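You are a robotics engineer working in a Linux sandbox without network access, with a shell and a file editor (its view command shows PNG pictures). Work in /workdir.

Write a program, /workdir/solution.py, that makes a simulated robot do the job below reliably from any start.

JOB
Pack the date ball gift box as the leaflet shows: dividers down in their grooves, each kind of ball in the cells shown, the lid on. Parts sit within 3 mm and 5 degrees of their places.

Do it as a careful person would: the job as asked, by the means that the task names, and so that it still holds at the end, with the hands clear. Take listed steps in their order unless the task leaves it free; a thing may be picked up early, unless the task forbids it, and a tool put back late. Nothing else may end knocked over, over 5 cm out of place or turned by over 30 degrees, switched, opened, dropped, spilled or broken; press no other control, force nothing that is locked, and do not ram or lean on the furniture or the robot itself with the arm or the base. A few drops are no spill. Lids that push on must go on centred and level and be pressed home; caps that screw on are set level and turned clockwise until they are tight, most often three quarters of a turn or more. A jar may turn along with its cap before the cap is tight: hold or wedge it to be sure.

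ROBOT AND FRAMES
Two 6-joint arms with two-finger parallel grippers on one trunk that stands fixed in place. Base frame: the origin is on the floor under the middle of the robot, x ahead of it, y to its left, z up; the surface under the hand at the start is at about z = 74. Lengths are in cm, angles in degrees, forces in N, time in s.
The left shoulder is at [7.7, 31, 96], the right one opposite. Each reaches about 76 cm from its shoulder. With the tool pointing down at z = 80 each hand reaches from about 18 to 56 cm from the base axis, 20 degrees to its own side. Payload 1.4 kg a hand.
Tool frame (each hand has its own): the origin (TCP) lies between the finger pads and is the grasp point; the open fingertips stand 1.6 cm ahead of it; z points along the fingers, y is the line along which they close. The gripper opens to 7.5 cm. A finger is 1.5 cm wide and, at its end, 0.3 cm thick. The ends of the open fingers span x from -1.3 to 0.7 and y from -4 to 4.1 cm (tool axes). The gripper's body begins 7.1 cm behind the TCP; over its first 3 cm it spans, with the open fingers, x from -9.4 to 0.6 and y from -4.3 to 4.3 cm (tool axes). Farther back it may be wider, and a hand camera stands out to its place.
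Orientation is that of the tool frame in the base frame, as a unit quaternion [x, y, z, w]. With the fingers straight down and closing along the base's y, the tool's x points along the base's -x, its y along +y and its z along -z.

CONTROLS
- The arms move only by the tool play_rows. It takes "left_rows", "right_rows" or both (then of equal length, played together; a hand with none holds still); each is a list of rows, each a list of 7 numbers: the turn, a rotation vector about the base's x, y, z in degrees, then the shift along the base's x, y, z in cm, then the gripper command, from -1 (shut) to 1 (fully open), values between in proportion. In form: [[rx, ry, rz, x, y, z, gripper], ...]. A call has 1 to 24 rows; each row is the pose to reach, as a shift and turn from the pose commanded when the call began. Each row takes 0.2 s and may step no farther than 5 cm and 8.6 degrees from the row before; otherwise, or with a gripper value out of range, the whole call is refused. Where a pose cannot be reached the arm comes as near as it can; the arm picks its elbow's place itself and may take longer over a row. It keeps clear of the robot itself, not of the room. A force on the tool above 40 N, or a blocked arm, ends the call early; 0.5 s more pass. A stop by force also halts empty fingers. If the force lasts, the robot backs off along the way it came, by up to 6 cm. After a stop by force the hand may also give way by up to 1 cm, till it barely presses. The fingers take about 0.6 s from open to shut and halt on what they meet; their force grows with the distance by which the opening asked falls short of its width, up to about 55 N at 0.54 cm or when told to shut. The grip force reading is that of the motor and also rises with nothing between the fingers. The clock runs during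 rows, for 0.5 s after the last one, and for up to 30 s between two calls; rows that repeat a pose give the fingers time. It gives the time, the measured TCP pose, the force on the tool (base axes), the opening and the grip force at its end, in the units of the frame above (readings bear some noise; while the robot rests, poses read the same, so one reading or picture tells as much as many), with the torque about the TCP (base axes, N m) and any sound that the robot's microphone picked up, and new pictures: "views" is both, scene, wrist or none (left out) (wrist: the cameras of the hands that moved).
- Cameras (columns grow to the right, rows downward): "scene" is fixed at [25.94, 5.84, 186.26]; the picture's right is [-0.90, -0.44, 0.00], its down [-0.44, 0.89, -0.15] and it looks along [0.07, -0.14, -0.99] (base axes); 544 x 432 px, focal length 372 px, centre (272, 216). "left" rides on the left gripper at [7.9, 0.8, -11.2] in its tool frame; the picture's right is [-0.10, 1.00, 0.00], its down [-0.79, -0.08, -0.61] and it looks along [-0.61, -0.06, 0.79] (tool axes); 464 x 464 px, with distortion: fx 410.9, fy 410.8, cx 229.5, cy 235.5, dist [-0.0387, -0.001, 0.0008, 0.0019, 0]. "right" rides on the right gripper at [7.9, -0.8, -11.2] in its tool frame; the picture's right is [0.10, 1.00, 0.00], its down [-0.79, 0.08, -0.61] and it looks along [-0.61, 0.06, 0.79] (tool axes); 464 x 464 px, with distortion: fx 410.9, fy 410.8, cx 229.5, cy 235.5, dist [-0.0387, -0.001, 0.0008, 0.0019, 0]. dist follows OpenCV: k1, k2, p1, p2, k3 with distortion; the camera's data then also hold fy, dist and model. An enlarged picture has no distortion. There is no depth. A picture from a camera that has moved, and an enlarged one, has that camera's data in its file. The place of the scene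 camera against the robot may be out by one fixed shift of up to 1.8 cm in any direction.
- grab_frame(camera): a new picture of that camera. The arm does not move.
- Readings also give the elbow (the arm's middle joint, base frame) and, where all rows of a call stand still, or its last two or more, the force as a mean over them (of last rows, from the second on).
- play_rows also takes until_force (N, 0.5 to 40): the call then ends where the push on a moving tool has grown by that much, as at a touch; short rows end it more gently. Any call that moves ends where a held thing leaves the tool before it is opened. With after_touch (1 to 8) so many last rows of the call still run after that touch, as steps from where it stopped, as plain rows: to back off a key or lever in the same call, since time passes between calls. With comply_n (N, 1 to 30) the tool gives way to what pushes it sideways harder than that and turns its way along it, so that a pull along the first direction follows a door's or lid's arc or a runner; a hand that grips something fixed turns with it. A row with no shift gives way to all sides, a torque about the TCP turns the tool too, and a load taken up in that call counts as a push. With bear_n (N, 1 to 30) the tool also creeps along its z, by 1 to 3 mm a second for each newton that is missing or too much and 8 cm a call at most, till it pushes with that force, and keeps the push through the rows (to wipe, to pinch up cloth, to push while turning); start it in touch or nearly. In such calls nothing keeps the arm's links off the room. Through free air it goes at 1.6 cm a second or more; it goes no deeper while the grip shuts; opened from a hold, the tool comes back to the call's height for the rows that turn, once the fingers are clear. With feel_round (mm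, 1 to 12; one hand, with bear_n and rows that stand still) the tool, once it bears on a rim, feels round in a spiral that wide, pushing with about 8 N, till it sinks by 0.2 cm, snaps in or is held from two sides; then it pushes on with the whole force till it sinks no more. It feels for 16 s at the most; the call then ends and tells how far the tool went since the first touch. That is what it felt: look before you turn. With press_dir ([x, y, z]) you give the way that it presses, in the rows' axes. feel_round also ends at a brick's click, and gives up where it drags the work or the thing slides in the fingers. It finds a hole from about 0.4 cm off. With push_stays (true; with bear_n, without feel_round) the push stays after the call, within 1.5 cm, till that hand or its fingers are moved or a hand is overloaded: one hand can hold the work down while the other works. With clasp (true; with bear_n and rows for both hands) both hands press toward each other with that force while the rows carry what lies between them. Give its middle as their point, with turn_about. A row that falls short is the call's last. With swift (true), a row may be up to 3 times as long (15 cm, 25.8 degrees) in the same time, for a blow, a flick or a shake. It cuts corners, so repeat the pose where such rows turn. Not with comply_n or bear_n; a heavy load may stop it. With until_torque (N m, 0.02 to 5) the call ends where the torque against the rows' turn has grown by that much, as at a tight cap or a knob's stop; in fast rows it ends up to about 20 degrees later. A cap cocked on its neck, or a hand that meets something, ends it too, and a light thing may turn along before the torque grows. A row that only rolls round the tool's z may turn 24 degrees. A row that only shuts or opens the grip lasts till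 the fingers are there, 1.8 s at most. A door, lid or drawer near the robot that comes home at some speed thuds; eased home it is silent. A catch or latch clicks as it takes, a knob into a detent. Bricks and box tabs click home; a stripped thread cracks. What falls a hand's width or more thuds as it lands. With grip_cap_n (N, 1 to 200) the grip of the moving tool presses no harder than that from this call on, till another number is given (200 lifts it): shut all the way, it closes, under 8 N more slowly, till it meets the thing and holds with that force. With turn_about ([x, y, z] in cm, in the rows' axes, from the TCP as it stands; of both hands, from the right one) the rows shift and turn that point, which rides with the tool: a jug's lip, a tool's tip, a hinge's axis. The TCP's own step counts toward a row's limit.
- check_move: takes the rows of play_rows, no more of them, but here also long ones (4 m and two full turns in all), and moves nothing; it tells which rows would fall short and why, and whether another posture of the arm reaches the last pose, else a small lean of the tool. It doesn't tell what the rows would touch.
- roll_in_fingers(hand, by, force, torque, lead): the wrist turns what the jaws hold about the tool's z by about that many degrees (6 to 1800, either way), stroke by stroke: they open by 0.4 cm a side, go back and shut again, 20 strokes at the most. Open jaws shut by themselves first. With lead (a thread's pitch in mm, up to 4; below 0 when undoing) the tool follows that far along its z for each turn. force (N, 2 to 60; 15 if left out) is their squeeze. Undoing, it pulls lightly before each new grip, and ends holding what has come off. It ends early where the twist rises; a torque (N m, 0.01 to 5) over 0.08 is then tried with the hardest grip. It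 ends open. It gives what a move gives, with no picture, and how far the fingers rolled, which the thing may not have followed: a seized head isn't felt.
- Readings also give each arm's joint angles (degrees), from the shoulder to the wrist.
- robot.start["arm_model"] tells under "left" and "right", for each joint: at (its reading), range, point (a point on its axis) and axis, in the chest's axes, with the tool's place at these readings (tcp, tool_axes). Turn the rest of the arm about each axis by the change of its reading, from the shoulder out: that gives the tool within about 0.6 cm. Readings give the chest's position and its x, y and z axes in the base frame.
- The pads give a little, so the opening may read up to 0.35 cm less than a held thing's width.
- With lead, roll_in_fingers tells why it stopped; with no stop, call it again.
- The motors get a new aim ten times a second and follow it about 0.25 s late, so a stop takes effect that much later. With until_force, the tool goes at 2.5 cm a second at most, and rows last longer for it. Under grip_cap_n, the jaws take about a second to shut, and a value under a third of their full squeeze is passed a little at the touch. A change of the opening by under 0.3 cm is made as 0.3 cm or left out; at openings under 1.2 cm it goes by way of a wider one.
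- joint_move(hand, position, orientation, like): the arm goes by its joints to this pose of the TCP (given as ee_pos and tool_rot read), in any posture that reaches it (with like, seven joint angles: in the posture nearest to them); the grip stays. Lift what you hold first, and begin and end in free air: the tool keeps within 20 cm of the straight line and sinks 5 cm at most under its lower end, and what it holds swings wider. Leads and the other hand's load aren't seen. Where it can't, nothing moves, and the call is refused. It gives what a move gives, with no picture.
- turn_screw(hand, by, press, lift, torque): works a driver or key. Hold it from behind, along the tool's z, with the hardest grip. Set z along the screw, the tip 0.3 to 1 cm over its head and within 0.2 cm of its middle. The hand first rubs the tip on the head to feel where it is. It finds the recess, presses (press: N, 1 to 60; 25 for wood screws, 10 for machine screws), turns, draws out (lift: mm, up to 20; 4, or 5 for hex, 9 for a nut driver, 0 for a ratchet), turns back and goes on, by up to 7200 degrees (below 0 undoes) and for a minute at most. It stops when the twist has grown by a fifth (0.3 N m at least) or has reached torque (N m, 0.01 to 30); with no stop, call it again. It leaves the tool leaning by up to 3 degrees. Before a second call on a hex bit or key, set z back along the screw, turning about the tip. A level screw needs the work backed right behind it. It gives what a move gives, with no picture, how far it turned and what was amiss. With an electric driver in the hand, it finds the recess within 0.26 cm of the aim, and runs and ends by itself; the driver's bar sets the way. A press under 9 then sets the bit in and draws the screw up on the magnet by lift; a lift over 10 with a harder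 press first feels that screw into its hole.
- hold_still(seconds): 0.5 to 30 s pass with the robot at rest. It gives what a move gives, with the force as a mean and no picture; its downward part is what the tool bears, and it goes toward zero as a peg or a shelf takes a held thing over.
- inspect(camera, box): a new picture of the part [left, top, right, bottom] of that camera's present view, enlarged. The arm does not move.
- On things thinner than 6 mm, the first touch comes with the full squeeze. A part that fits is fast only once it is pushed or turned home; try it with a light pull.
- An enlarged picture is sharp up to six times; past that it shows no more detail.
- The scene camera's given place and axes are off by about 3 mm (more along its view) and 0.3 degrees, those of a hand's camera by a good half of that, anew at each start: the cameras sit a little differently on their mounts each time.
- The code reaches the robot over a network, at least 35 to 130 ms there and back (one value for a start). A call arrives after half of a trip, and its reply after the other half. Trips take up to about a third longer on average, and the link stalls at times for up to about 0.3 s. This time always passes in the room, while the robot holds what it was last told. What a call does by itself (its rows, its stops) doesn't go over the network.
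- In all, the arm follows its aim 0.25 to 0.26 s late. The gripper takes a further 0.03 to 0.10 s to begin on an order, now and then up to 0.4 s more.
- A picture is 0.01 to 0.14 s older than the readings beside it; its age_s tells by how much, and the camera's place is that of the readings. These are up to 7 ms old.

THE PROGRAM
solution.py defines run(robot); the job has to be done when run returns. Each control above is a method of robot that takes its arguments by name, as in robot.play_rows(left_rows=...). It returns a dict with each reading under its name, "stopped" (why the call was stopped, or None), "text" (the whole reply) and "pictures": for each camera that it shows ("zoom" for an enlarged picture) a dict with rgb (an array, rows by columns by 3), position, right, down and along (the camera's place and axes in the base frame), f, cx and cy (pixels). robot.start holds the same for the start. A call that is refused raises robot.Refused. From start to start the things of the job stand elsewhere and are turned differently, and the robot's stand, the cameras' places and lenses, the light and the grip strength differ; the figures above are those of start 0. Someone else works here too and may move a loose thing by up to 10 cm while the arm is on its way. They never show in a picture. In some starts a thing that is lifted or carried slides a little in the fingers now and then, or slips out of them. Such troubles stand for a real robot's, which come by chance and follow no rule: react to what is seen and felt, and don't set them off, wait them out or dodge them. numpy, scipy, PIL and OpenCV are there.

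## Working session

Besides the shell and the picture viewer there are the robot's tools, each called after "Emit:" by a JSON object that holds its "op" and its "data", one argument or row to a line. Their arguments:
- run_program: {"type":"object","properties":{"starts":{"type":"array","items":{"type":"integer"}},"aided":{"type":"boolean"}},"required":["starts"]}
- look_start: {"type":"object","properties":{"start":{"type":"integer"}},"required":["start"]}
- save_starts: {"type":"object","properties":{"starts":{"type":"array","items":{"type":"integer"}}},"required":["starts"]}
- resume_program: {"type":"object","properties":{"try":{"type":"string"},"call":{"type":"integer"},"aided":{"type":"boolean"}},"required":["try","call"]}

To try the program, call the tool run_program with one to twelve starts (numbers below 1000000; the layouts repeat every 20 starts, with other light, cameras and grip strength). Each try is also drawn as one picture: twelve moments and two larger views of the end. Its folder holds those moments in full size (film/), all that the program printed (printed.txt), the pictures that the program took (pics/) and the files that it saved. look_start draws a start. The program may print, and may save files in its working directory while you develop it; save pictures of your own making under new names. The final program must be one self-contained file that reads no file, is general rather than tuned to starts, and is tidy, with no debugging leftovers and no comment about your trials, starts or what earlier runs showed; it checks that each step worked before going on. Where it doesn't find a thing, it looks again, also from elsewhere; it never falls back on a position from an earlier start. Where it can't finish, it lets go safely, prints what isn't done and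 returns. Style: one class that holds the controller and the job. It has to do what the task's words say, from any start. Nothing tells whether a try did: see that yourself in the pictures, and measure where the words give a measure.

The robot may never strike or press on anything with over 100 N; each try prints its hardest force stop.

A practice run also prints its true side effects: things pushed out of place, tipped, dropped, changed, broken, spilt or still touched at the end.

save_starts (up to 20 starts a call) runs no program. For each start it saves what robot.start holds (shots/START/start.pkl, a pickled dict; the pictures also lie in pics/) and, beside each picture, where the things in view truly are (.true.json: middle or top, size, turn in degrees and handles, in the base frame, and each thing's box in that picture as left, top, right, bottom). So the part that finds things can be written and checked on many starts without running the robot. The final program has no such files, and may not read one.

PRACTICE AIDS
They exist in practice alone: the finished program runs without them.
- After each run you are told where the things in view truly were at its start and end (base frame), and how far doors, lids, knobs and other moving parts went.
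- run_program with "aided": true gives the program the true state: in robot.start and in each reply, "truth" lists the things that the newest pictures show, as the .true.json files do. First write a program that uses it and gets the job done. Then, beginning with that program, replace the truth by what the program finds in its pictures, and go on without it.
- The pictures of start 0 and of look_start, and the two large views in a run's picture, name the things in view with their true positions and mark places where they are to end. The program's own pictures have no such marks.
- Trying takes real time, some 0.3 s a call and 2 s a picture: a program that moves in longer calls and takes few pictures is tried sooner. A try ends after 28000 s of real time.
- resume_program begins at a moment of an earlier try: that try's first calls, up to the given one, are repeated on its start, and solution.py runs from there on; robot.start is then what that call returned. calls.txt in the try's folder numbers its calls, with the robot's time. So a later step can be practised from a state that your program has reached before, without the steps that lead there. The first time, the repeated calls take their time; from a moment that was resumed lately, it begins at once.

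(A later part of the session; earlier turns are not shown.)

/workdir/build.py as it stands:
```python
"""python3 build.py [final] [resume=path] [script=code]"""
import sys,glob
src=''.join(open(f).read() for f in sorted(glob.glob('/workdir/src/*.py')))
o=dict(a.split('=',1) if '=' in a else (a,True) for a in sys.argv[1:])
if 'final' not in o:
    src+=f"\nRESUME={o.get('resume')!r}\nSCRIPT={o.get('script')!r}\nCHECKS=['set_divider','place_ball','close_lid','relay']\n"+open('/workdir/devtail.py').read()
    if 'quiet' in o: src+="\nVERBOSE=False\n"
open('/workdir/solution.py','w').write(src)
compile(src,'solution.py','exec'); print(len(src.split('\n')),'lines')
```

```bash
cd /workdir && wc -l src/*.py devtail.py build.py && cat src/e_arms.py
```

```text
  217 src/a_geometry.py
  112 src/b_models.py
  261 src/c_vision.py
  120 src/cc_balls.py
   26 src/d_setup.py
  249 src/e_arms.py
  189 src/f_job.py
  212 src/g_balls.py
  128 devtail.py
    9 build.py
 1523 total

class Packer:
    """The controller and the job."""

    def __init__(self, robot):
        self.robot = robot
        self.left, self.right = self.arms = [make_arm(robot.start, name) for name in ("left", "right")]
        self.box = body("box", box_shape(), frame((38, -5, TABLE_Z)), slack=RESTING_SLACK)
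        self.lid = body("lid", lid_shape(), frame((55, -5, TABLE_Z + LID_REST)), slack=RESTING_SLACK)
        self.rack = body("rack", rack_shape(), frame((39, -28, TABLE_Z)), slack=RESTING_SLACK)
        self.dividers = [body("short divider" if k else "long divider", divider_shape(k == 0),
                              frame((0, -k * RACK_PITCH, RACK_TOP)), self.rack, RACKED_SLACK) for k in range(6)]
        self.balls, self.vacated, self.key = [], [], None

    # ------------------------------------------------------------ moving

    def other(self, arm):
        return self.left if arm is self.right else self.right

    def note(self, reply):
        for arm in self.arms:
            sense(arm, reply)
        return reply

    def play(self, arm, poses, **options):
        """Command these poses, a row each. Tells whether they were played to the end."""
        while len(poses):
            rows = [[*map(float, gap(arm.command, T)), 2 * arm.opening / FULL_OPENING - 1] for T in poses[:24]]
            reply = self.note(self.robot.play_rows(**{arm.name + "_rows": rows}, views="none", **options))
            arm.command, poses = poses[:24][-1], poses[24:]
            if reply["stopped"] or "out of reach" in reply["text"]:
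                arm.command, arm.adrift = arm.read, True
                return False
        return True

    def grip(self, arm, opening, **cap):
        """Work the fingers. The joints are not led meanwhile, or they would creep on."""
        arm.opening = opening
        self.play(arm, paced(arm.command, [forward(arm, arm.q + arm.sag)[0]] * (8 if cap else 3)), **cap)

    def drive(self, arm, path, free):
        """Take the joints along a path. Each is led by its dead band, which free moves measure."""
        heading, turning_point, commands = np.zeros(6), arm.q, []
        for last, q in zip([arm.q, *path], path):
            onward = np.where(np.abs(q - last) > 0.015, np.sign(q - last), heading)
            heading, turning_point = onward, np.where(onward != heading, last, turning_point)
            commands.append(q + arm.sag + heading * arm.drag)
        poses = [forward(arm, q)[0] for q in commands + [commands[-1]] * 2]
        if not self.play(arm, paced(arm.command, poses)):
            return False
        error = path[-1] - arm.q
        if free and arm.adrift:
            arm.command, arm.adrift = forward(arm, commands[-1] - error)[0], False
        elif free and np.abs(error).max() < 1.8:
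            telling = (heading * (arm.q - turning_point) > 0.08) | (heading * error > 0)
            error = np.clip(error, -0.7, 0.7) * telling
            arm.sag = 0.98 * arm.sag + 0.3 * error
            arm.drag = np.clip(arm.drag + 0.2 * heading * error, 0.1, 1.8)
        return True

    def move(self, arm, goals, pace=2.5, free=True):
        """Straight lines through these poses of the hand, easing in at the last."""
        poses, last = [], arm.read
        for goal in goals:
            goal = read_pose(arm, goal)
            step = gap(last, goal)
            n = int(max(norm(step[3:]), norm(step[:3]) / 2.2) / pace) + 1
            poses += [moved(last, step * k / n) for k in range(1, n + 1)]
            last = goal
        poses[-1:] = [moved(last, -step / n * share) for share in (0.5, 0.2, 0.07, 0)]
        path = [arm.q]
        for T in poses:
            path.append(inverse(arm, T, path[-1])[0])
        return self.drive(arm, path[1:], free)

    def shift_joints(self, arm, step, free=True):
        """A small move of some joints. Those that have too short a way take a run-up; the shoulder ends sinking."""
        goal, heading = arm.q + step, np.sign(step)
        heading[SHOULDER] = abs(heading[SHOULDER])
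        back = step - heading * np.maximum(heading * step, JOINT_RUN_UP)
        if np.abs(back).max() > 0.01:
            self.drive(arm, [arm.q + back], free)
        run = heading * np.maximum(heading * (goal - arm.q), 0)
        return self.drive(arm, [arm.q + run * (1 - left ** 2) for left in np.linspace(1, 0, 8)[1:]], free)

    def sink(self, arm, angle):
        """Lower the hand by the shoulder alone, pushing a little harder where it stops short."""
        goal = arm.q[SHOULDER] + angle
        for extra in (0, 0.3, 0.7):
            if arm.q[SHOULDER] < goal - 0.25:
                self.shift_joints(arm, np.eye(6)[SHOULDER] * (goal + extra - arm.q[SHOULDER]), False)

    def nudge(self, arm, goal, points, levelling=0.5, free=True):
        """A fine move that brings these points of the hand where the goal has them, with as few joints as will do.

        What the shoulder alone could make good counts little. The points' differences in height count by levelling.
        """
        J, now = forward(arm, arm.q)[1], apply(arm.hand.local, points)
        effects = [J[3:] + np.radians(1) * np.cross(J[:3].T, r).T for r in now - arm.hand.local[:3, 3]]
        table = np.dstack([effects, apply(goal, points) - now])
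        height = table[:, 2].mean(0)
        table = (table - table[..., SHOULDER, None] * height / height[SHOULDER]) * [[1], [1], [levelling]]
        table = np.vstack([*table, 0.4 * height, 0.03 * np.c_[J[:3], gap(arm.hand.local, goal)[:3]]])
        options = []
        for used in product((0, 1), repeat=6):
            effect = table[:, :6] * used
            step = np.linalg.lstsq(effect, table[:, 6], rcond=None)[0] * used
            scatter = ((effect * (JOINT_SCATTER + 0.04 * np.abs(step))) ** 2).sum()
            options.append((norm(effect @ step - table[:, 6]) ** 2 + 0.7 * scatter, step))
        return self.shift_joints(arm, min(options[1:], key=lambda option: option[0])[1], free)

    def bear(self, arm, goal, force, point):
        """Push down at a point, on the way to a pose as read: each joint is led by as much as its load bends it."""
        J, q = forward(arm, arm.q)[1], inverse(arm, goal, arm.q, -5)[0]
        lever = (point - arm.hand.local[:3, 3]) / 100
        torques = np.degrees(J[3:].T @ -UP) / 100 + J[:3].T @ np.cross(lever, -UP)
        lead = np.degrees(force * torques / JOINT_STIFFNESS) + arm.drag * np.sign(np.round(q - arm.q, 1))
        steps = np.linspace(inverse(arm, arm.command, arm.q, -5)[0], q + arm.sag + lead, 5)[[1, 2, 3, 4, 4, 4]]
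        return self.play(arm, paced(arm.command, [forward(arm, step)[0] for step in steps]))

    def travel(self, arm, goal, site, height=88.0):
        """Rise, cross to another site at a safe height, and sink to the goal. If the trunk is in the way, go out first."""
        arm.site, arm.bias = site, arm.biases.get(site, arm.bias)
        for outward in (0, 5):
            arm.hand.local = true_pose(arm, arm.read)
            start = frame((outward, 0, 0)) @ arm.hand.local
            way = [start] * bool(outward) + [raised(T, max(0, height - T[2, 3])) for T in (start, goal)]
            if self.move(arm, way + [goal], 3.0):
                return True
            if body_gap(arm, arm.read) > 0:
                break
        return False

    def park(self, arm):
        side = 1 if arm is self.left else -1
        self.travel(arm, tool_frame((25, 52 * side, 100)), "park", 98)

    def miss(self, arm, goal):
        """How far the arm falls short of a pose."""
        return inverse(arm, read_pose(arm, goal), rest_angles(arm, goal), 4.0)[1]

    def clearance(self, arm, goal, other_goal):
        """The gap between the arms when this one is at its goal and the other at the other."""
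        (a, ra), (b, rb) = (arm_spheres(one, inverse(one, T, rest_angles(one, T))[0])
                            for one, T in ((arm, goal), (self.other(arm), other_goal)))
        return (norm(a[:, None] - b) - ra[:, None] - rb).min()

    def strain(self, arm, poses, bend=95):
        """How ill these poses suit an arm: 100 and more is out of reach, and a stretched elbow is set less exactly."""
        reached = [inverse(arm, read_pose(arm, T), rest_angles(arm, T), 4.0) for T in poses]
        cramped = max(0, -min(body_gap(arm, read_pose(arm, T)) for T in poses))
        return max(100 + miss if miss > 0.3 else max(0, bend - q[ELBOW]) for q, miss in reached) + cramped * (10 + 15 * cramped)

    # ------------------------------------------------------------ looking

    def view_of(self, arm, picture):
        arm.read = camera_frame(picture) @ inv(arm.hand.mount)
        arm.q, arm.hand.local = inverse(arm, arm.read, arm.q, -5)[0], true_pose(arm, arm.read)
        hands = [a.hand for a in self.arms]
        held = [part for part in self.dividers + [self.lid] if any(part.parent is hand for hand in hands)]
        return make_view(picture, arm.hand, hands, held + [ball for ball in self.balls if ball.parent is not None])

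    def snap(self, arm):
        return self.view_of(arm, self.robot.grab_frame(camera=arm.name)["pictures"][arm.name])

    def zoom(self, arm, points, margin=1.5):
        """An enlarged picture of these points, with a margin in cm."""
        camera = aimed(arm.lens)
        pixels, depth = project(camera, points)
        half = min(np.ptp(pixels, axis=0).max() / 2 + margin * camera.f[0] / depth.min(), 231)
        middle = np.clip((pixels.min(0) + pixels.max(0)) / 2, half, 463 - half)
        reply = self.robot.inspect(camera=arm.name, box=[int(v) for v in np.r_[middle - half, middle + half]])
        return self.view_of(arm, reply["pictures"]["zoom"])

    def with_load(self, part):
        """A part and the dividers that stand in it."""
        return [part] + [d for d in self.dividers if d.parent is part]

    def settle(self, views, parts, reaches=(1.0, 0.5, 0.25, 0.15), least=0.55):
        """Fit models to pictures. Where all of them are well matched, learn from that where the hands are."""
        bodies = parts + [view.eye for view in views]
        before = [b.local for b in bodies]
        fit(views, parts, reaches)
        if any(view.share < least or view.found < 25 for view in views):
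            for b, local in zip(bodies, before):
                b.local = local
            return False
        for arm in self.arms:
            if any(view.eye is arm.hand for view in views):
                arm.bias = arm.biases[arm.site] = swing(arm, arm.read).T @ gap(arm.read, arm.hand.local)
        return True

    def recognise(self, arm, part, afar=False):
        """Find a part in the hand's picture. From close by a small offset is the hand's error, a large one a moved part."""
        view, parts, expected = self.snap(arm), self.with_load(part), part.local
        hand, doubt = arm.hand.local, 0 if afar else 2.0 if arm.site in arm.biases else 6.0
        share, relative, load = 0.6, None, [p.local for p in parts[1:]]
        for span, turn_by, step in [(20, 30, 1.0)] if afar else [(5, 6, 0.7), (13, 35, 1.0)]:
            for _, pose in seek(aimed(view), parts, span, turn_by, step) if share < 0.7 else ():
                part.local = pose
                fit([view], parts, (1.6, 1.0, 0.5), rigid=True)
                fit([view], parts, (1.0, 1.0, 0.5, 0.25))
                if view.share > share and view.found > 40:
                    share, relative, load = view.share, inv(arm.hand.local) @ part.local, [p.local for p in parts[1:]]
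                for thing, local in zip([arm.hand] + parts, [hand, expected] + load):
                    thing.local = local
        if relative is None:
            return False
        level = np.r_[np.degrees(np.cross((hand @ relative)[:3, 2], UP)), 0, 0, 0]
        seen = moved(hand, level) @ relative
        if norm(seen[:2, 3] - expected[:2, 3]) > doubt or abs(yaw_of(seen) - yaw_of(expected)) > 1 + 1.5 * doubt:
            part.local = frame((*seen[:2, 3], expected[2, 3]), yaw_of(seen))
        arm.hand.local = part.local @ inv(relative)
        if not self.settle([view], parts, (0.3, 0.15)):
            part.local, arm.hand.local = expected, hand
            return False
        part.seen = True
        return True

    def outlook(self, arm, target, angles, others=()):
        """The first pose, of (bearing, elevation, range), that sees the target, clear of the other hand's poses."""
        options = []
        for heading, elevation, distance in angles:
            T = viewpoint(arm, target, heading, elevation, distance)
            crowding = max([0] + [ARM_GAP - self.clearance(arm, T, other) for other in others])
            options.append((max(self.miss(arm, T) - 0.3, 0) + crowding, T))
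            if options[-1][0] == 0:
                break
        return min(options, key=lambda option: option[0])[1]

    def face(self, arm, target, site, elevation, distance):
        """Turn the hand's camera on a target, from straight behind it if the arm reaches that."""
        radial = bearing(target - arm.base)
        angles = [(share * radial, elevation - less, distance - less / 4) for less in (0, 8, 16) for share in (0, 0.5, 1)]
        self.travel(arm, self.outlook(arm, target, angles), site)

    def find(self, arm, part, centre=(0, 0, 2)):
        """Look at a whole part from close by, so that the hand knows where it is. If need be, search from afar first."""
        for shift in [None] * part.seen + [(0, 0, 0), (0, -13, 0), (0, 13, 0), (-8, 0, 0), (8, 0, 0)]:
            if shift:
                guess, part.local = part.local, frame(shift) @ part.local
                self.face(arm, apply(part.local, centre), "afar", 50, 46)
                if not self.recognise(arm, part, True):
                    part.local = guess
                    continue
            self.face(arm, apply(part.local, centre), part.name, 60, 35)
            if self.recognise(arm, part):
                return
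        raise RuntimeError(f"the {part.name} was not found")
```

```bash
cd /workdir && cat src/f_job.py
```

```text
    # ------------------------------------------------------------ setting a part into or onto the box

    def offset(self, part, place):
        """How far the key points of a part are from where this place on the box has them, in the place's axes."""
        return apply(inv(self.box.local @ place) @ pose_of(part), part.shape.ends) - part.shape.ends

    def watch(self, arm, part, coarse=False):
        """Both cameras look at the box and at the part that the hand holds over it."""
        is_ball, ends = part.kind is not None, apply(pose_of(part), part.shape.ends)
        views = [self.snap(arm), self.zoom(self.other(arm), ends, 9 if is_ball else 3.5)]
        reaches = (1.6, 1.0, 0.5, 0.25, 0.15) if coarse else (0.6, 0.3, 0.15)
        if not is_ball:
            return self.settle(views, self.with_load(self.box) + [part], reaches, 0.45) and part.share > 0.45
        if not self.settle(views, self.with_load(self.box), reaches):
            return False
        centre, match = trace(views, pose_of(part)[:3, 3], 0.8 if coarse else 0.4)
        if match[0] > 0.15:
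            part.local[:3, 3] = apply(inv(pose_of(part.parent)), centre)
        part.share = match[0]
        return True

    def station(self, arm, over, target, bearings):
        """Bring the other hand to where it sees a point of the box from the side, clear of the arm's pose over it."""
        watcher, stands = self.other(arm), ((35, 36), (42, 38), (35, 42), (42, 46))
        angles = [(yaw_of(self.box.local) + a, rise, far) for a in bearings for rise, far in stands]
        others = [raised(self.box.local @ over, height) for height in (-1, 6)]
        goal = self.outlook(watcher, apply(self.box.local, target), angles, others)
        if norm(gap(watcher.hand.local, goal)[3:]) > 1.5:
            self.travel(watcher, goal, "watch")

    def bring(self, arm, part, entry, target, bearings):
        """Carry a part over its entry, till both cameras have it and the box in sight."""
        for attempt in range(4):
            over = raised(entry, 2.5) @ inv(part.local)
            if attempt:
                self.park(arm)
                self.find(self.other(arm), self.box)
                self.station(arm, raised(over, -2.5), target, np.roll(bearings, 1 - attempt))
            before = self.box.local
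            self.travel(arm, before @ over, "box", (before @ over)[2, 3] + 1.5)
            if not self.holds(arm):
                return False
            if self.other(arm).site != "watch":
                self.station(arm, raised(over, -2.5), target, bearings)
            seen = self.recognise(self.other(arm), self.box)
            if seen and norm(gap(before, self.box.local)[3:]) < 1.5 and self.watch(arm, part, True):
                return True
        return False

    def holds(self, arm):
        return arm.hand.width > 0.1

    def landing(self, arm, part, entry):
        """The shoulder turn that lowers a held part to the height of entry, and its offsets from entry there."""
        before, hand = self.offset(part, entry), arm.hand.local
        arm.hand.local = moved(hand, forward(arm, arm.q)[1][:, SHOULDER])
        rate = self.offset(part, entry) - before
        arm.hand.local = hand
        angle = -before[:, 2].mean() / rate[:, 2].mean()
        return angle, before + angle * rate

    def line_up(self, arm, part, entry, tolerance):
        """Nudge a part till the shoulder alone would lower it into its entry. The last word is the cameras'."""
        seen = True
        for patience in range(24):
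            error = np.abs(self.landing(arm, part, entry)[1]).max(0) / tolerance / (1 + 0.07 * patience)
            if not (0.4 < self.offset(part, entry)[:, 2].mean() < 1.2 and error.max() < 1):
                swing_down = forward(arm, arm.q)[1][:, SHOULDER]
                goal = moved(self.box.local @ entry @ inv(part.local), swing_down * 0.75 / swing_down[5])
                seen = False
                if not self.nudge(arm, goal, apply(part.local, part.shape.ends), 0.5 if error[2] < 1 else 2):
                    break
            elif seen:
                return True
            elif not (seen := self.watch(arm, part)):
                break
        return False

    def enter(self, arm, part, entry, tolerance):
        """Line a part up just over its entry and lower it, again and again till all its ends are past the rim."""
        for _ in range(8):
            if not self.line_up(arm, part, entry, tolerance):
                return False
            per_cm = -1 / forward(arm, arm.q)[1][5, SHOULDER]
            for _ in range(3):
                self.sink(arm, (self.over_rim(part).max() + 0.4) * per_cm)
                if not self.watch(arm, part):
                    return False
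                if self.over_rim(part).max() < -0.15:
                    return True
                if abs(self.over_rim(part).max() - 0.03) < 0.12:
                    break
            rise = np.eye(6)[SHOULDER] * (0.75 - self.offset(part, entry)[:, 2].mean()) * per_cm
            self.drive(arm, [arm.q - rise * k / 3 for k in (1, 2, 3)], True)
            if not self.watch(arm, part):
                return False
        return False

    def over_rim(self, part):
        return apply(pose_of(part), part.shape.ends)[:, 2] - self.box.local[2, 3] - RIM

    def press(self, arm, part, place):
        """Level a part and push it straight down, harder only where it sticks, till it is home. Then take the push off."""
        start = read_pose(arm, levelled(pose_of(part)) @ inv(part.local))
        force, way = 2, self.offset(part, place)[:, 2].mean()
        while force < 35:
            sunk = start[2, 3] - arm.read[2, 3]
            if not self.bear(arm, raised(start, -sunk - 0.4), force, pose_of(part)[:3, 3]):
                break
            if start[2, 3] - arm.read[2, 3] < sunk + 0.2:
                force += 3
            if start[2, 3] - arm.read[2, 3] > way - 0.3:
                if not self.watch(arm, part) or self.offset(part, place)[:, 2].max() < 0.12:
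                    break
        self.bear(arm, arm.read, 0, pose_of(part)[:3, 3])

    # ------------------------------------------------------------ dividers

    def pinch(self, arm, part, grasp, opening, parts):
        """Close the fingers on a part, steering by the parts that the camera sees there."""
        arm.opening = opening
        for step, height in enumerate((3.5, 0, 0, 0)):
            goal = raised(levelled(pose_of(part), 0.4) @ grasp, height)
            if step < 2:
                arrived = self.move(arm, [goal])
            elif (np.abs(apply(inv(goal), arm.hand.local[:3, 3])) > (0.4, 0.12, 0.25)).any():
                arrived = self.nudge(arm, goal, np.zeros((1, 3)), free=False)
            else:
                break
            if not (arrived and self.settle([self.snap(arm)], parts, least=0.45) and part.share > 0.5):
                self.move(arm, [raised(arm.hand.local, 4)])
                return False
        self.grip(arm, 0, grip_cap_n=FULL_GRIP)
        if not self.holds(arm):
            self.grip(arm, opening)
            self.move(arm, [raised(arm.hand.local, 4)])
            return False
        return True

    def take_divider(self, divider, grasp):
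        """Take a divider by its faces where it stands in the rack or the box. They turn it into line with the pads."""
        if not self.pinch(self.right, divider, grasp, 2.4, self.with_load(divider.parent)):
            return False
        divider.local = divider.local @ frame(roll=-np.degrees(np.arcsin(pose_of(divider)[2, 1])))
        attach(divider, self.right.hand, PINCHED_SLACK)
        held = inv(divider.local)
        divider.local = inv(tool_frame(held[:3, 3] * [1, 0, 1], 0, np.degrees(np.arctan2(held[0, 2], -held[2, 2]))))
        return True

    def set_divider(self, k):
        arm, divider = self.right, self.dividers[k]
        place = frame((0, PITCH * (k - 3), FLOOR)) if k else frame((0, 0, FLOOR), 90)
        pitch = -np.degrees(HEAD_START / np.ptp(divider.shape.ends))
        entry = raised(place, CARD_HEIGHT) @ frame(yaw=-pitch * slant(arm, self.box.local @ place)[1], pitch=pitch)
        target = apply(place, (0 if k else 4, 0, 3))
        bearings = (-70, -55, -40) if k else (-25, -40, -10)
        grasps = [tip_frame((-PITCH / 2, 0, CARD_HEIGHT - 1.15), 0, tilt) for tilt in range(0, 36, 5)]
        costs = [self.strain(arm, [raised(self.box.local @ place @ grasp, h) for h in (2, 5)]) for grasp in grasps]
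        grasp = grasps[np.argmin(costs + 2.5 * np.arange(len(costs)))]
        for attempt in range(4):
            self.find(arm, self.rack, (0, -2.5 * RACK_PITCH, 2))
            self.station(arm, entry @ grasp, target, bearings)
            if self.take_divider(divider, grasp):
                break
        else:
            raise RuntimeError(f"the {divider.name} could not be taken from the rack")
        self.move(arm, [raised(arm.hand.local, 4)])
        for attempt in range(4):
            if not self.bring(arm, divider, entry, target, bearings):
                raise RuntimeError(f"the {divider.name} was lost on the way")
            if self.enter(arm, divider, entry, (0.08, 0.07, 0.15)):
                break
        else:
            raise RuntimeError(f"the {divider.name} did not find its grooves")
        for attempt in range(3):
            self.press(arm, divider, place)
            self.grip(arm, 1.4)
            attach(divider, self.box, GROOVED_SLACK)
            divider.local[:2, 3] = place[:2, 3]
            self.move(arm, [raised(arm.hand.local, 5)])
            self.settle([self.snap(arm), self.snap(self.left)], self.with_load(self.box), (0.6, 0.3, 0.15))
            if divider.share > 0.5 and self.offset(divider, place)[:, 2].max() < 0.2:
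                divider.local, divider.slack = place, SEATED_SLACK
                return
            if not self.take_divider(divider, grasp):
                break
        raise RuntimeError(f"the {divider.name} is not down in its grooves")
```

```bash
cd /workdir && cat src/g_balls.py
```

```text
    # ------------------------------------------------------------ balls

    def read_leaflet(self):
        """The leaflet stands behind the lid; its picture from above is low on the right."""
        for spot in ((14, -13, 9), (14, -4, 10), (14, -22, 10), (16, -13, 16), (14, 8, 10)):
            self.face(self.right, self.lid.local[:3, 3] + spot, "leaflet", 30, 38)
            self.key = read_key(self.snap(self.right))
            if self.key:
                return
        raise RuntimeError("the leaflet could not be read")

    def room_at(self, point):
        """How far a point on the table is from the box and from the lid."""
        return min((np.abs(apply(inv(part.local), point)[:2]) - (6, 15.2)).max() for part in (self.box, self.lid))

    def loose(self):
        return [ball for ball in self.balls if ball.parent is None]

    def survey(self):
        """Map the balls that lie about, looking to the left of the box and then all round till none is missing."""
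        self.balls = [ball for ball in self.balls if ball.parent is not None]
        self.park(self.right)
        self.find(self.left, self.box)
        for spot in ((-4, 33), (8, 33), (-10, 33), (0, 45), (0, 20), (-12, 12), (-12, -8), (8, 12)):
            self.face(self.left, np.r_[self.box.local[:2, 3] + spot, BALL_Z], "box", 60, 40)
            view = self.snap(self.left)
            for seen in spot_balls(view):
                centre = at_height(view, project(view, seen)[0], BALL_Z)[0]
                if self.room_at(centre) > 0 and all(norm(centre - b.local[:3, 3]) > 2.8 for b in self.loose()):
                    self.balls.append(body("ball", ball_shape(), frame(centre)))
                    self.balls[-1].kind = kind_of(view, seen)
            if len(self.balls) >= len(CELLS):
                return

    def grasp_on(self, arm, centre, tilt):
        """The grasp on a ball at the heading nearest to the arm's own that leaves room for the fingers and the hand."""
        others = [b.local[:3, 3] for b in self.loose() if norm(b.local[:3, 3] - centre) > 1]
        options = []
        for turn_by in range(-90, 91, 15):
            grasp = holding(centre, BALL_IN_HAND, bearing(centre - arm.base) + turn_by, tilt)
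            fingers = apply(grasp, BALL_IN_HAND + [(0, 2.6, 0), (0, -2.6, 0)])
            gaps = [norm(fingers - other).min() - BALL_RADIUS for other in others] + list(map(self.room_at, fingers))
            cramped = max(0, -min(body_gap(arm, read_pose(arm, raised(grasp, height))) for height in (0, 3)))
            options.append((abs(turn_by) - 100 * min(1, *gaps) + 40 * cramped, grasp))
        return min(options, key=lambda option: option[0])[1]

    def costs(self, arm, point, loose):
        """What each tilt costs an arm that holds a ball at this point, on the table or over the box."""
        grasps = [self.grasp_on(arm, point, tilt) if loose else holding(point, BALL_IN_HAND, bearing(point - arm.base), tilt)
                  for tilt in BALL_TILTS]
        return np.array([self.strain(arm, [grasp, raised(grasp, 3)], 85) for grasp in grasps]) + 0.4 * np.abs(BALL_TILTS)

    def take_ball(self, arm, ball, tilt):
        """Close in on a ball, looking at it anew at each stop, and lift it with a light grip."""
        mapped, sightings, arm.opening = ball.local[:3, 3].copy(), [], 4.8
        grasp = self.grasp_on(arm, mapped, tilt)
        for back in (8, 3.5, 0, 0, 0):
            goal = frame(ball.local[:3, 3] - mapped) @ grasp @ frame((0, 0, -back))
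            if not sightings:
                self.travel(arm, goal, "box", 85)
            elif len(sightings) < 3:
                self.move(arm, [goal])
            elif (np.abs(apply(inv(arm.hand.local), ball.local[:3, 3]) - BALL_IN_HAND) > 0.22).any():
                self.nudge(arm, goal, BALL_IN_HAND[None], free=False)
            else:
                break
            view = self.snap(arm)
            seen = spot_balls(view, ball.local[:3, 3], 1.5 if sightings else 4.5)
            seen = [centre for centre in seen if sightings or kind_of(view, centre) == ball.kind]
            if not seen:
                self.move(arm, [raised(arm.hand.local, 4)])
                return False
            sightings.append((view.pose[:3, 3], min(seen, key=lambda centre: norm(centre - ball.local[:3, 3]))))
            ball.local[:3, 3] = pinpoint(np.r_[sightings[-1][1][:2], BALL_Z], (9, 9, 0.5), sightings)
        self.grip(arm, 0, grip_cap_n=BALL_GRIP)
        if arm.hand.width < 2.8:
            self.grip(arm, 4.8)
            self.move(arm, [raised(arm.hand.local, 4)])
            return False
        self.vacated.append(np.r_[mapped[:2], ball.local[2, 3]])
        in_hand = apply(inv(arm.hand.local), ball.local[:3, 3]) * [1, 0, 1]
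        ball.parent, ball.local = arm.hand, inv(holding((0, 0, 0), in_hand, 0, tilt))
        self.move(arm, [raised(arm.hand.local, 4)])
        return True

    def let_go(self, arm, part, parent, slack=None):
        self.grip(arm, arm.hand.width + 0.8)
        attach(part, parent, slack)
        self.move(arm, [raised(arm.hand.local, 5)])

    def place_ball(self, arm, ball, tilt, cell):
        """Carry a ball over its cell and let it go with the fingertips just clear of the dividers."""
        side = 1 if arm is self.left else -1
        bearings = side * np.array([70, 55, 40])
        heading = bearing(apply(self.box.local, CELLS[cell]) - arm.base) - yaw_of(self.box.local)
        grasp = holding((0, 0, 0), BALL_IN_HAND, 0, tilt)
        entry = frame((*CELLS[cell, :2], RIM + 0.15 - apply(grasp, (0.55, 0, FINGER_TIP))[2]), heading)
        if arm is self.left:
            self.station(arm, entry @ grasp, entry[:3, 3], bearings)
        else:
            self.park(self.left)
        if not self.take_ball(arm, ball, tilt):
            return False
        for _ in range(3):
            if not self.bring(arm, ball, entry, entry[:3, 3], bearings):
                raise RuntimeError("a ball was lost on the way")
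            entry[2, 3] = RIM + 0.2 - apply(inv(ball.local), [(0.55, 0, FINGER_TIP), (-0.8, 0, FINGER_TIP)])[:, 2].min()
            if self.line_up(arm, ball, entry, np.array([0.1, 0.1, 1])):
                break
        else:
            raise RuntimeError("a ball could not be brought over its cell")
        self.sink(arm, self.landing(arm, ball, entry)[0])
        self.watch(arm, ball)  #DEV
        self.offset(ball, entry)  #DEV
        self.let_go(arm, ball, self.box)
        ball.local = frame(CELLS[cell])
        self.watch(arm, ball, True)
        print("rests", ball.share, ball.local[:3, 3] - CELLS[cell], *true_offset(self, ball, frame(CELLS[cell])))  #DEV
        return True

    def relay(self, kind):
        """The left hand lays a ball on a vacated spot that the right hand reaches."""
        arm = self.left
        spots = [p for p in self.vacated if all(norm(p - ball.local[:3, 3]) > 4.5 for ball in self.loose())]
        spot = min(spots, key=lambda p: self.costs(self.right, p, True).min())
        there, balls = self.costs(arm, spot, True), [ball for ball in self.loose() if ball.kind == kind]
        costs = np.array([there + self.costs(arm, ball.local[:3, 3], True) for ball in balls])
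        ball, tilt = balls[costs.min(1).argmin()], BALL_TILTS[costs.min(0).argmin()]
        self.park(self.right)
        if not self.take_ball(arm, ball, tilt):
            return self.survey()
        goal = self.grasp_on(arm, spot + 0.15 * UP, tilt) @ frame(BALL_IN_HAND - ball.local[:3, 3])
        self.travel(arm, raised(goal, 1.5), "box", goal[2, 3] + 5.5)
        self.move(arm, [goal], free=False)
        self.let_go(arm, ball, None)

    def fill_row(self, cells):
        while cells:
            options = []
            for arm in self.arms:
                there = {cell: self.costs(arm, apply(self.box.local, CELLS[cell] + UP), False) for cell in cells}
                for ball in self.loose():
                    if fitting := [cell for cell in cells if self.key[cell] == ball.kind]:
                        here = self.costs(arm, ball.local[:3, 3], True)
                        options += [(cost, arm, ball, tilt, cell) for cell in fitting
                                    for cost, tilt in zip(np.maximum(here, there[cell]), BALL_TILTS)]
            cost, arm, ball, tilt, cell = min(options, key=lambda o: o[0] + 0.3 * norm(o[2].local[:3, 3] - self.right.base))
            if cost > 45:
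                self.relay(self.key[cell])
            elif self.place_ball(arm, ball, tilt, cell):
                cells.remove(cell)
            else:
                self.survey()

    # ------------------------------------------------------------ the lid, and the whole job

    def close_lid(self):
        lid, place = self.lid, frame((0, 0, FLOOR))
        knob, options = np.array([0, 0, LID_HEIGHT + KNOB_HEIGHT - 0.55]), []
        for arm, tilt in product(self.arms, range(0, 36, 7)):
            grasp = holding(knob, KNOB_IN_HAND, bearing(self.box.local[:3, 3] - arm.base) - yaw_of(self.box.local), tilt)
            costs = [self.strain(arm, [raised(T @ grasp, h) for h in (0, 5)], bend)
                     for T, bend in ((lid.local, 55), (raised(self.box.local, RIM), 95))]
            options.append((sum(costs) + 0.5 * tilt, arm, grasp))
        _, arm, grasp = min(options, key=lambda option: option[0])
        side, (pitch, roll) = 1 if arm is self.left else -1, np.degrees(HEAD_START / np.ptp(lid.shape.ends[:, :2], axis=0))
        entry = frame((0, 0, RIM + HEAD_START / 2), 0, pitch, side * roll)
        bearings, target = side * np.array([45, 60, 30]), np.array([0, 0, RIM])
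        self.park(self.other(arm))
        for _ in range(4):
            self.find(arm, lid, (0, 0, LID_HEIGHT))
            self.station(arm, entry @ grasp, target, bearings)
            if self.pinch(arm, lid, grasp, 4.4, [lid]):
                break
        else:
            raise RuntimeError("the lid could not be taken")
        attach(lid, arm.hand, KNOB_SLACK)
        self.move(arm, [raised(arm.hand.local, 5)])
        for _ in range(4):
            if not self.bring(arm, lid, entry, target, bearings):
                raise RuntimeError("the lid was lost on the way")
            if self.enter(arm, lid, entry, (0.1, 0.1, 0.2)):
                break
        else:
            raise RuntimeError("the lid did not go over the rim")
        self.press(arm, lid, place)
        self.let_go(arm, lid, self.box, KNOB_SLACK)

    def prepare(self):
        self.park(self.left)
        self.find(self.right, self.box)
        self.lid.local[:2, 3] = self.box.local[:2, 3] + (16, 0)
        self.rack.local[:2, 3] = self.box.local[:2, 3] + (0, -22)
        self.find(self.right, self.lid, (0, 0, LID_HEIGHT))
        self.read_leaflet()
        self.park(self.right)
        self.find(self.left, self.box)

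    def pack(self):
        self.prepare()
        for k in range(6):
            self.set_divider(k)
        self.survey()
        self.fill_row([0, 1, 2, 3, 4, 5])
        self.fill_row([6, 7, 8, 9, 10, 11])
        self.close_lid()
        for arm in self.arms:
            self.park(arm)


def run(robot):
    Packer(robot).pack()
```

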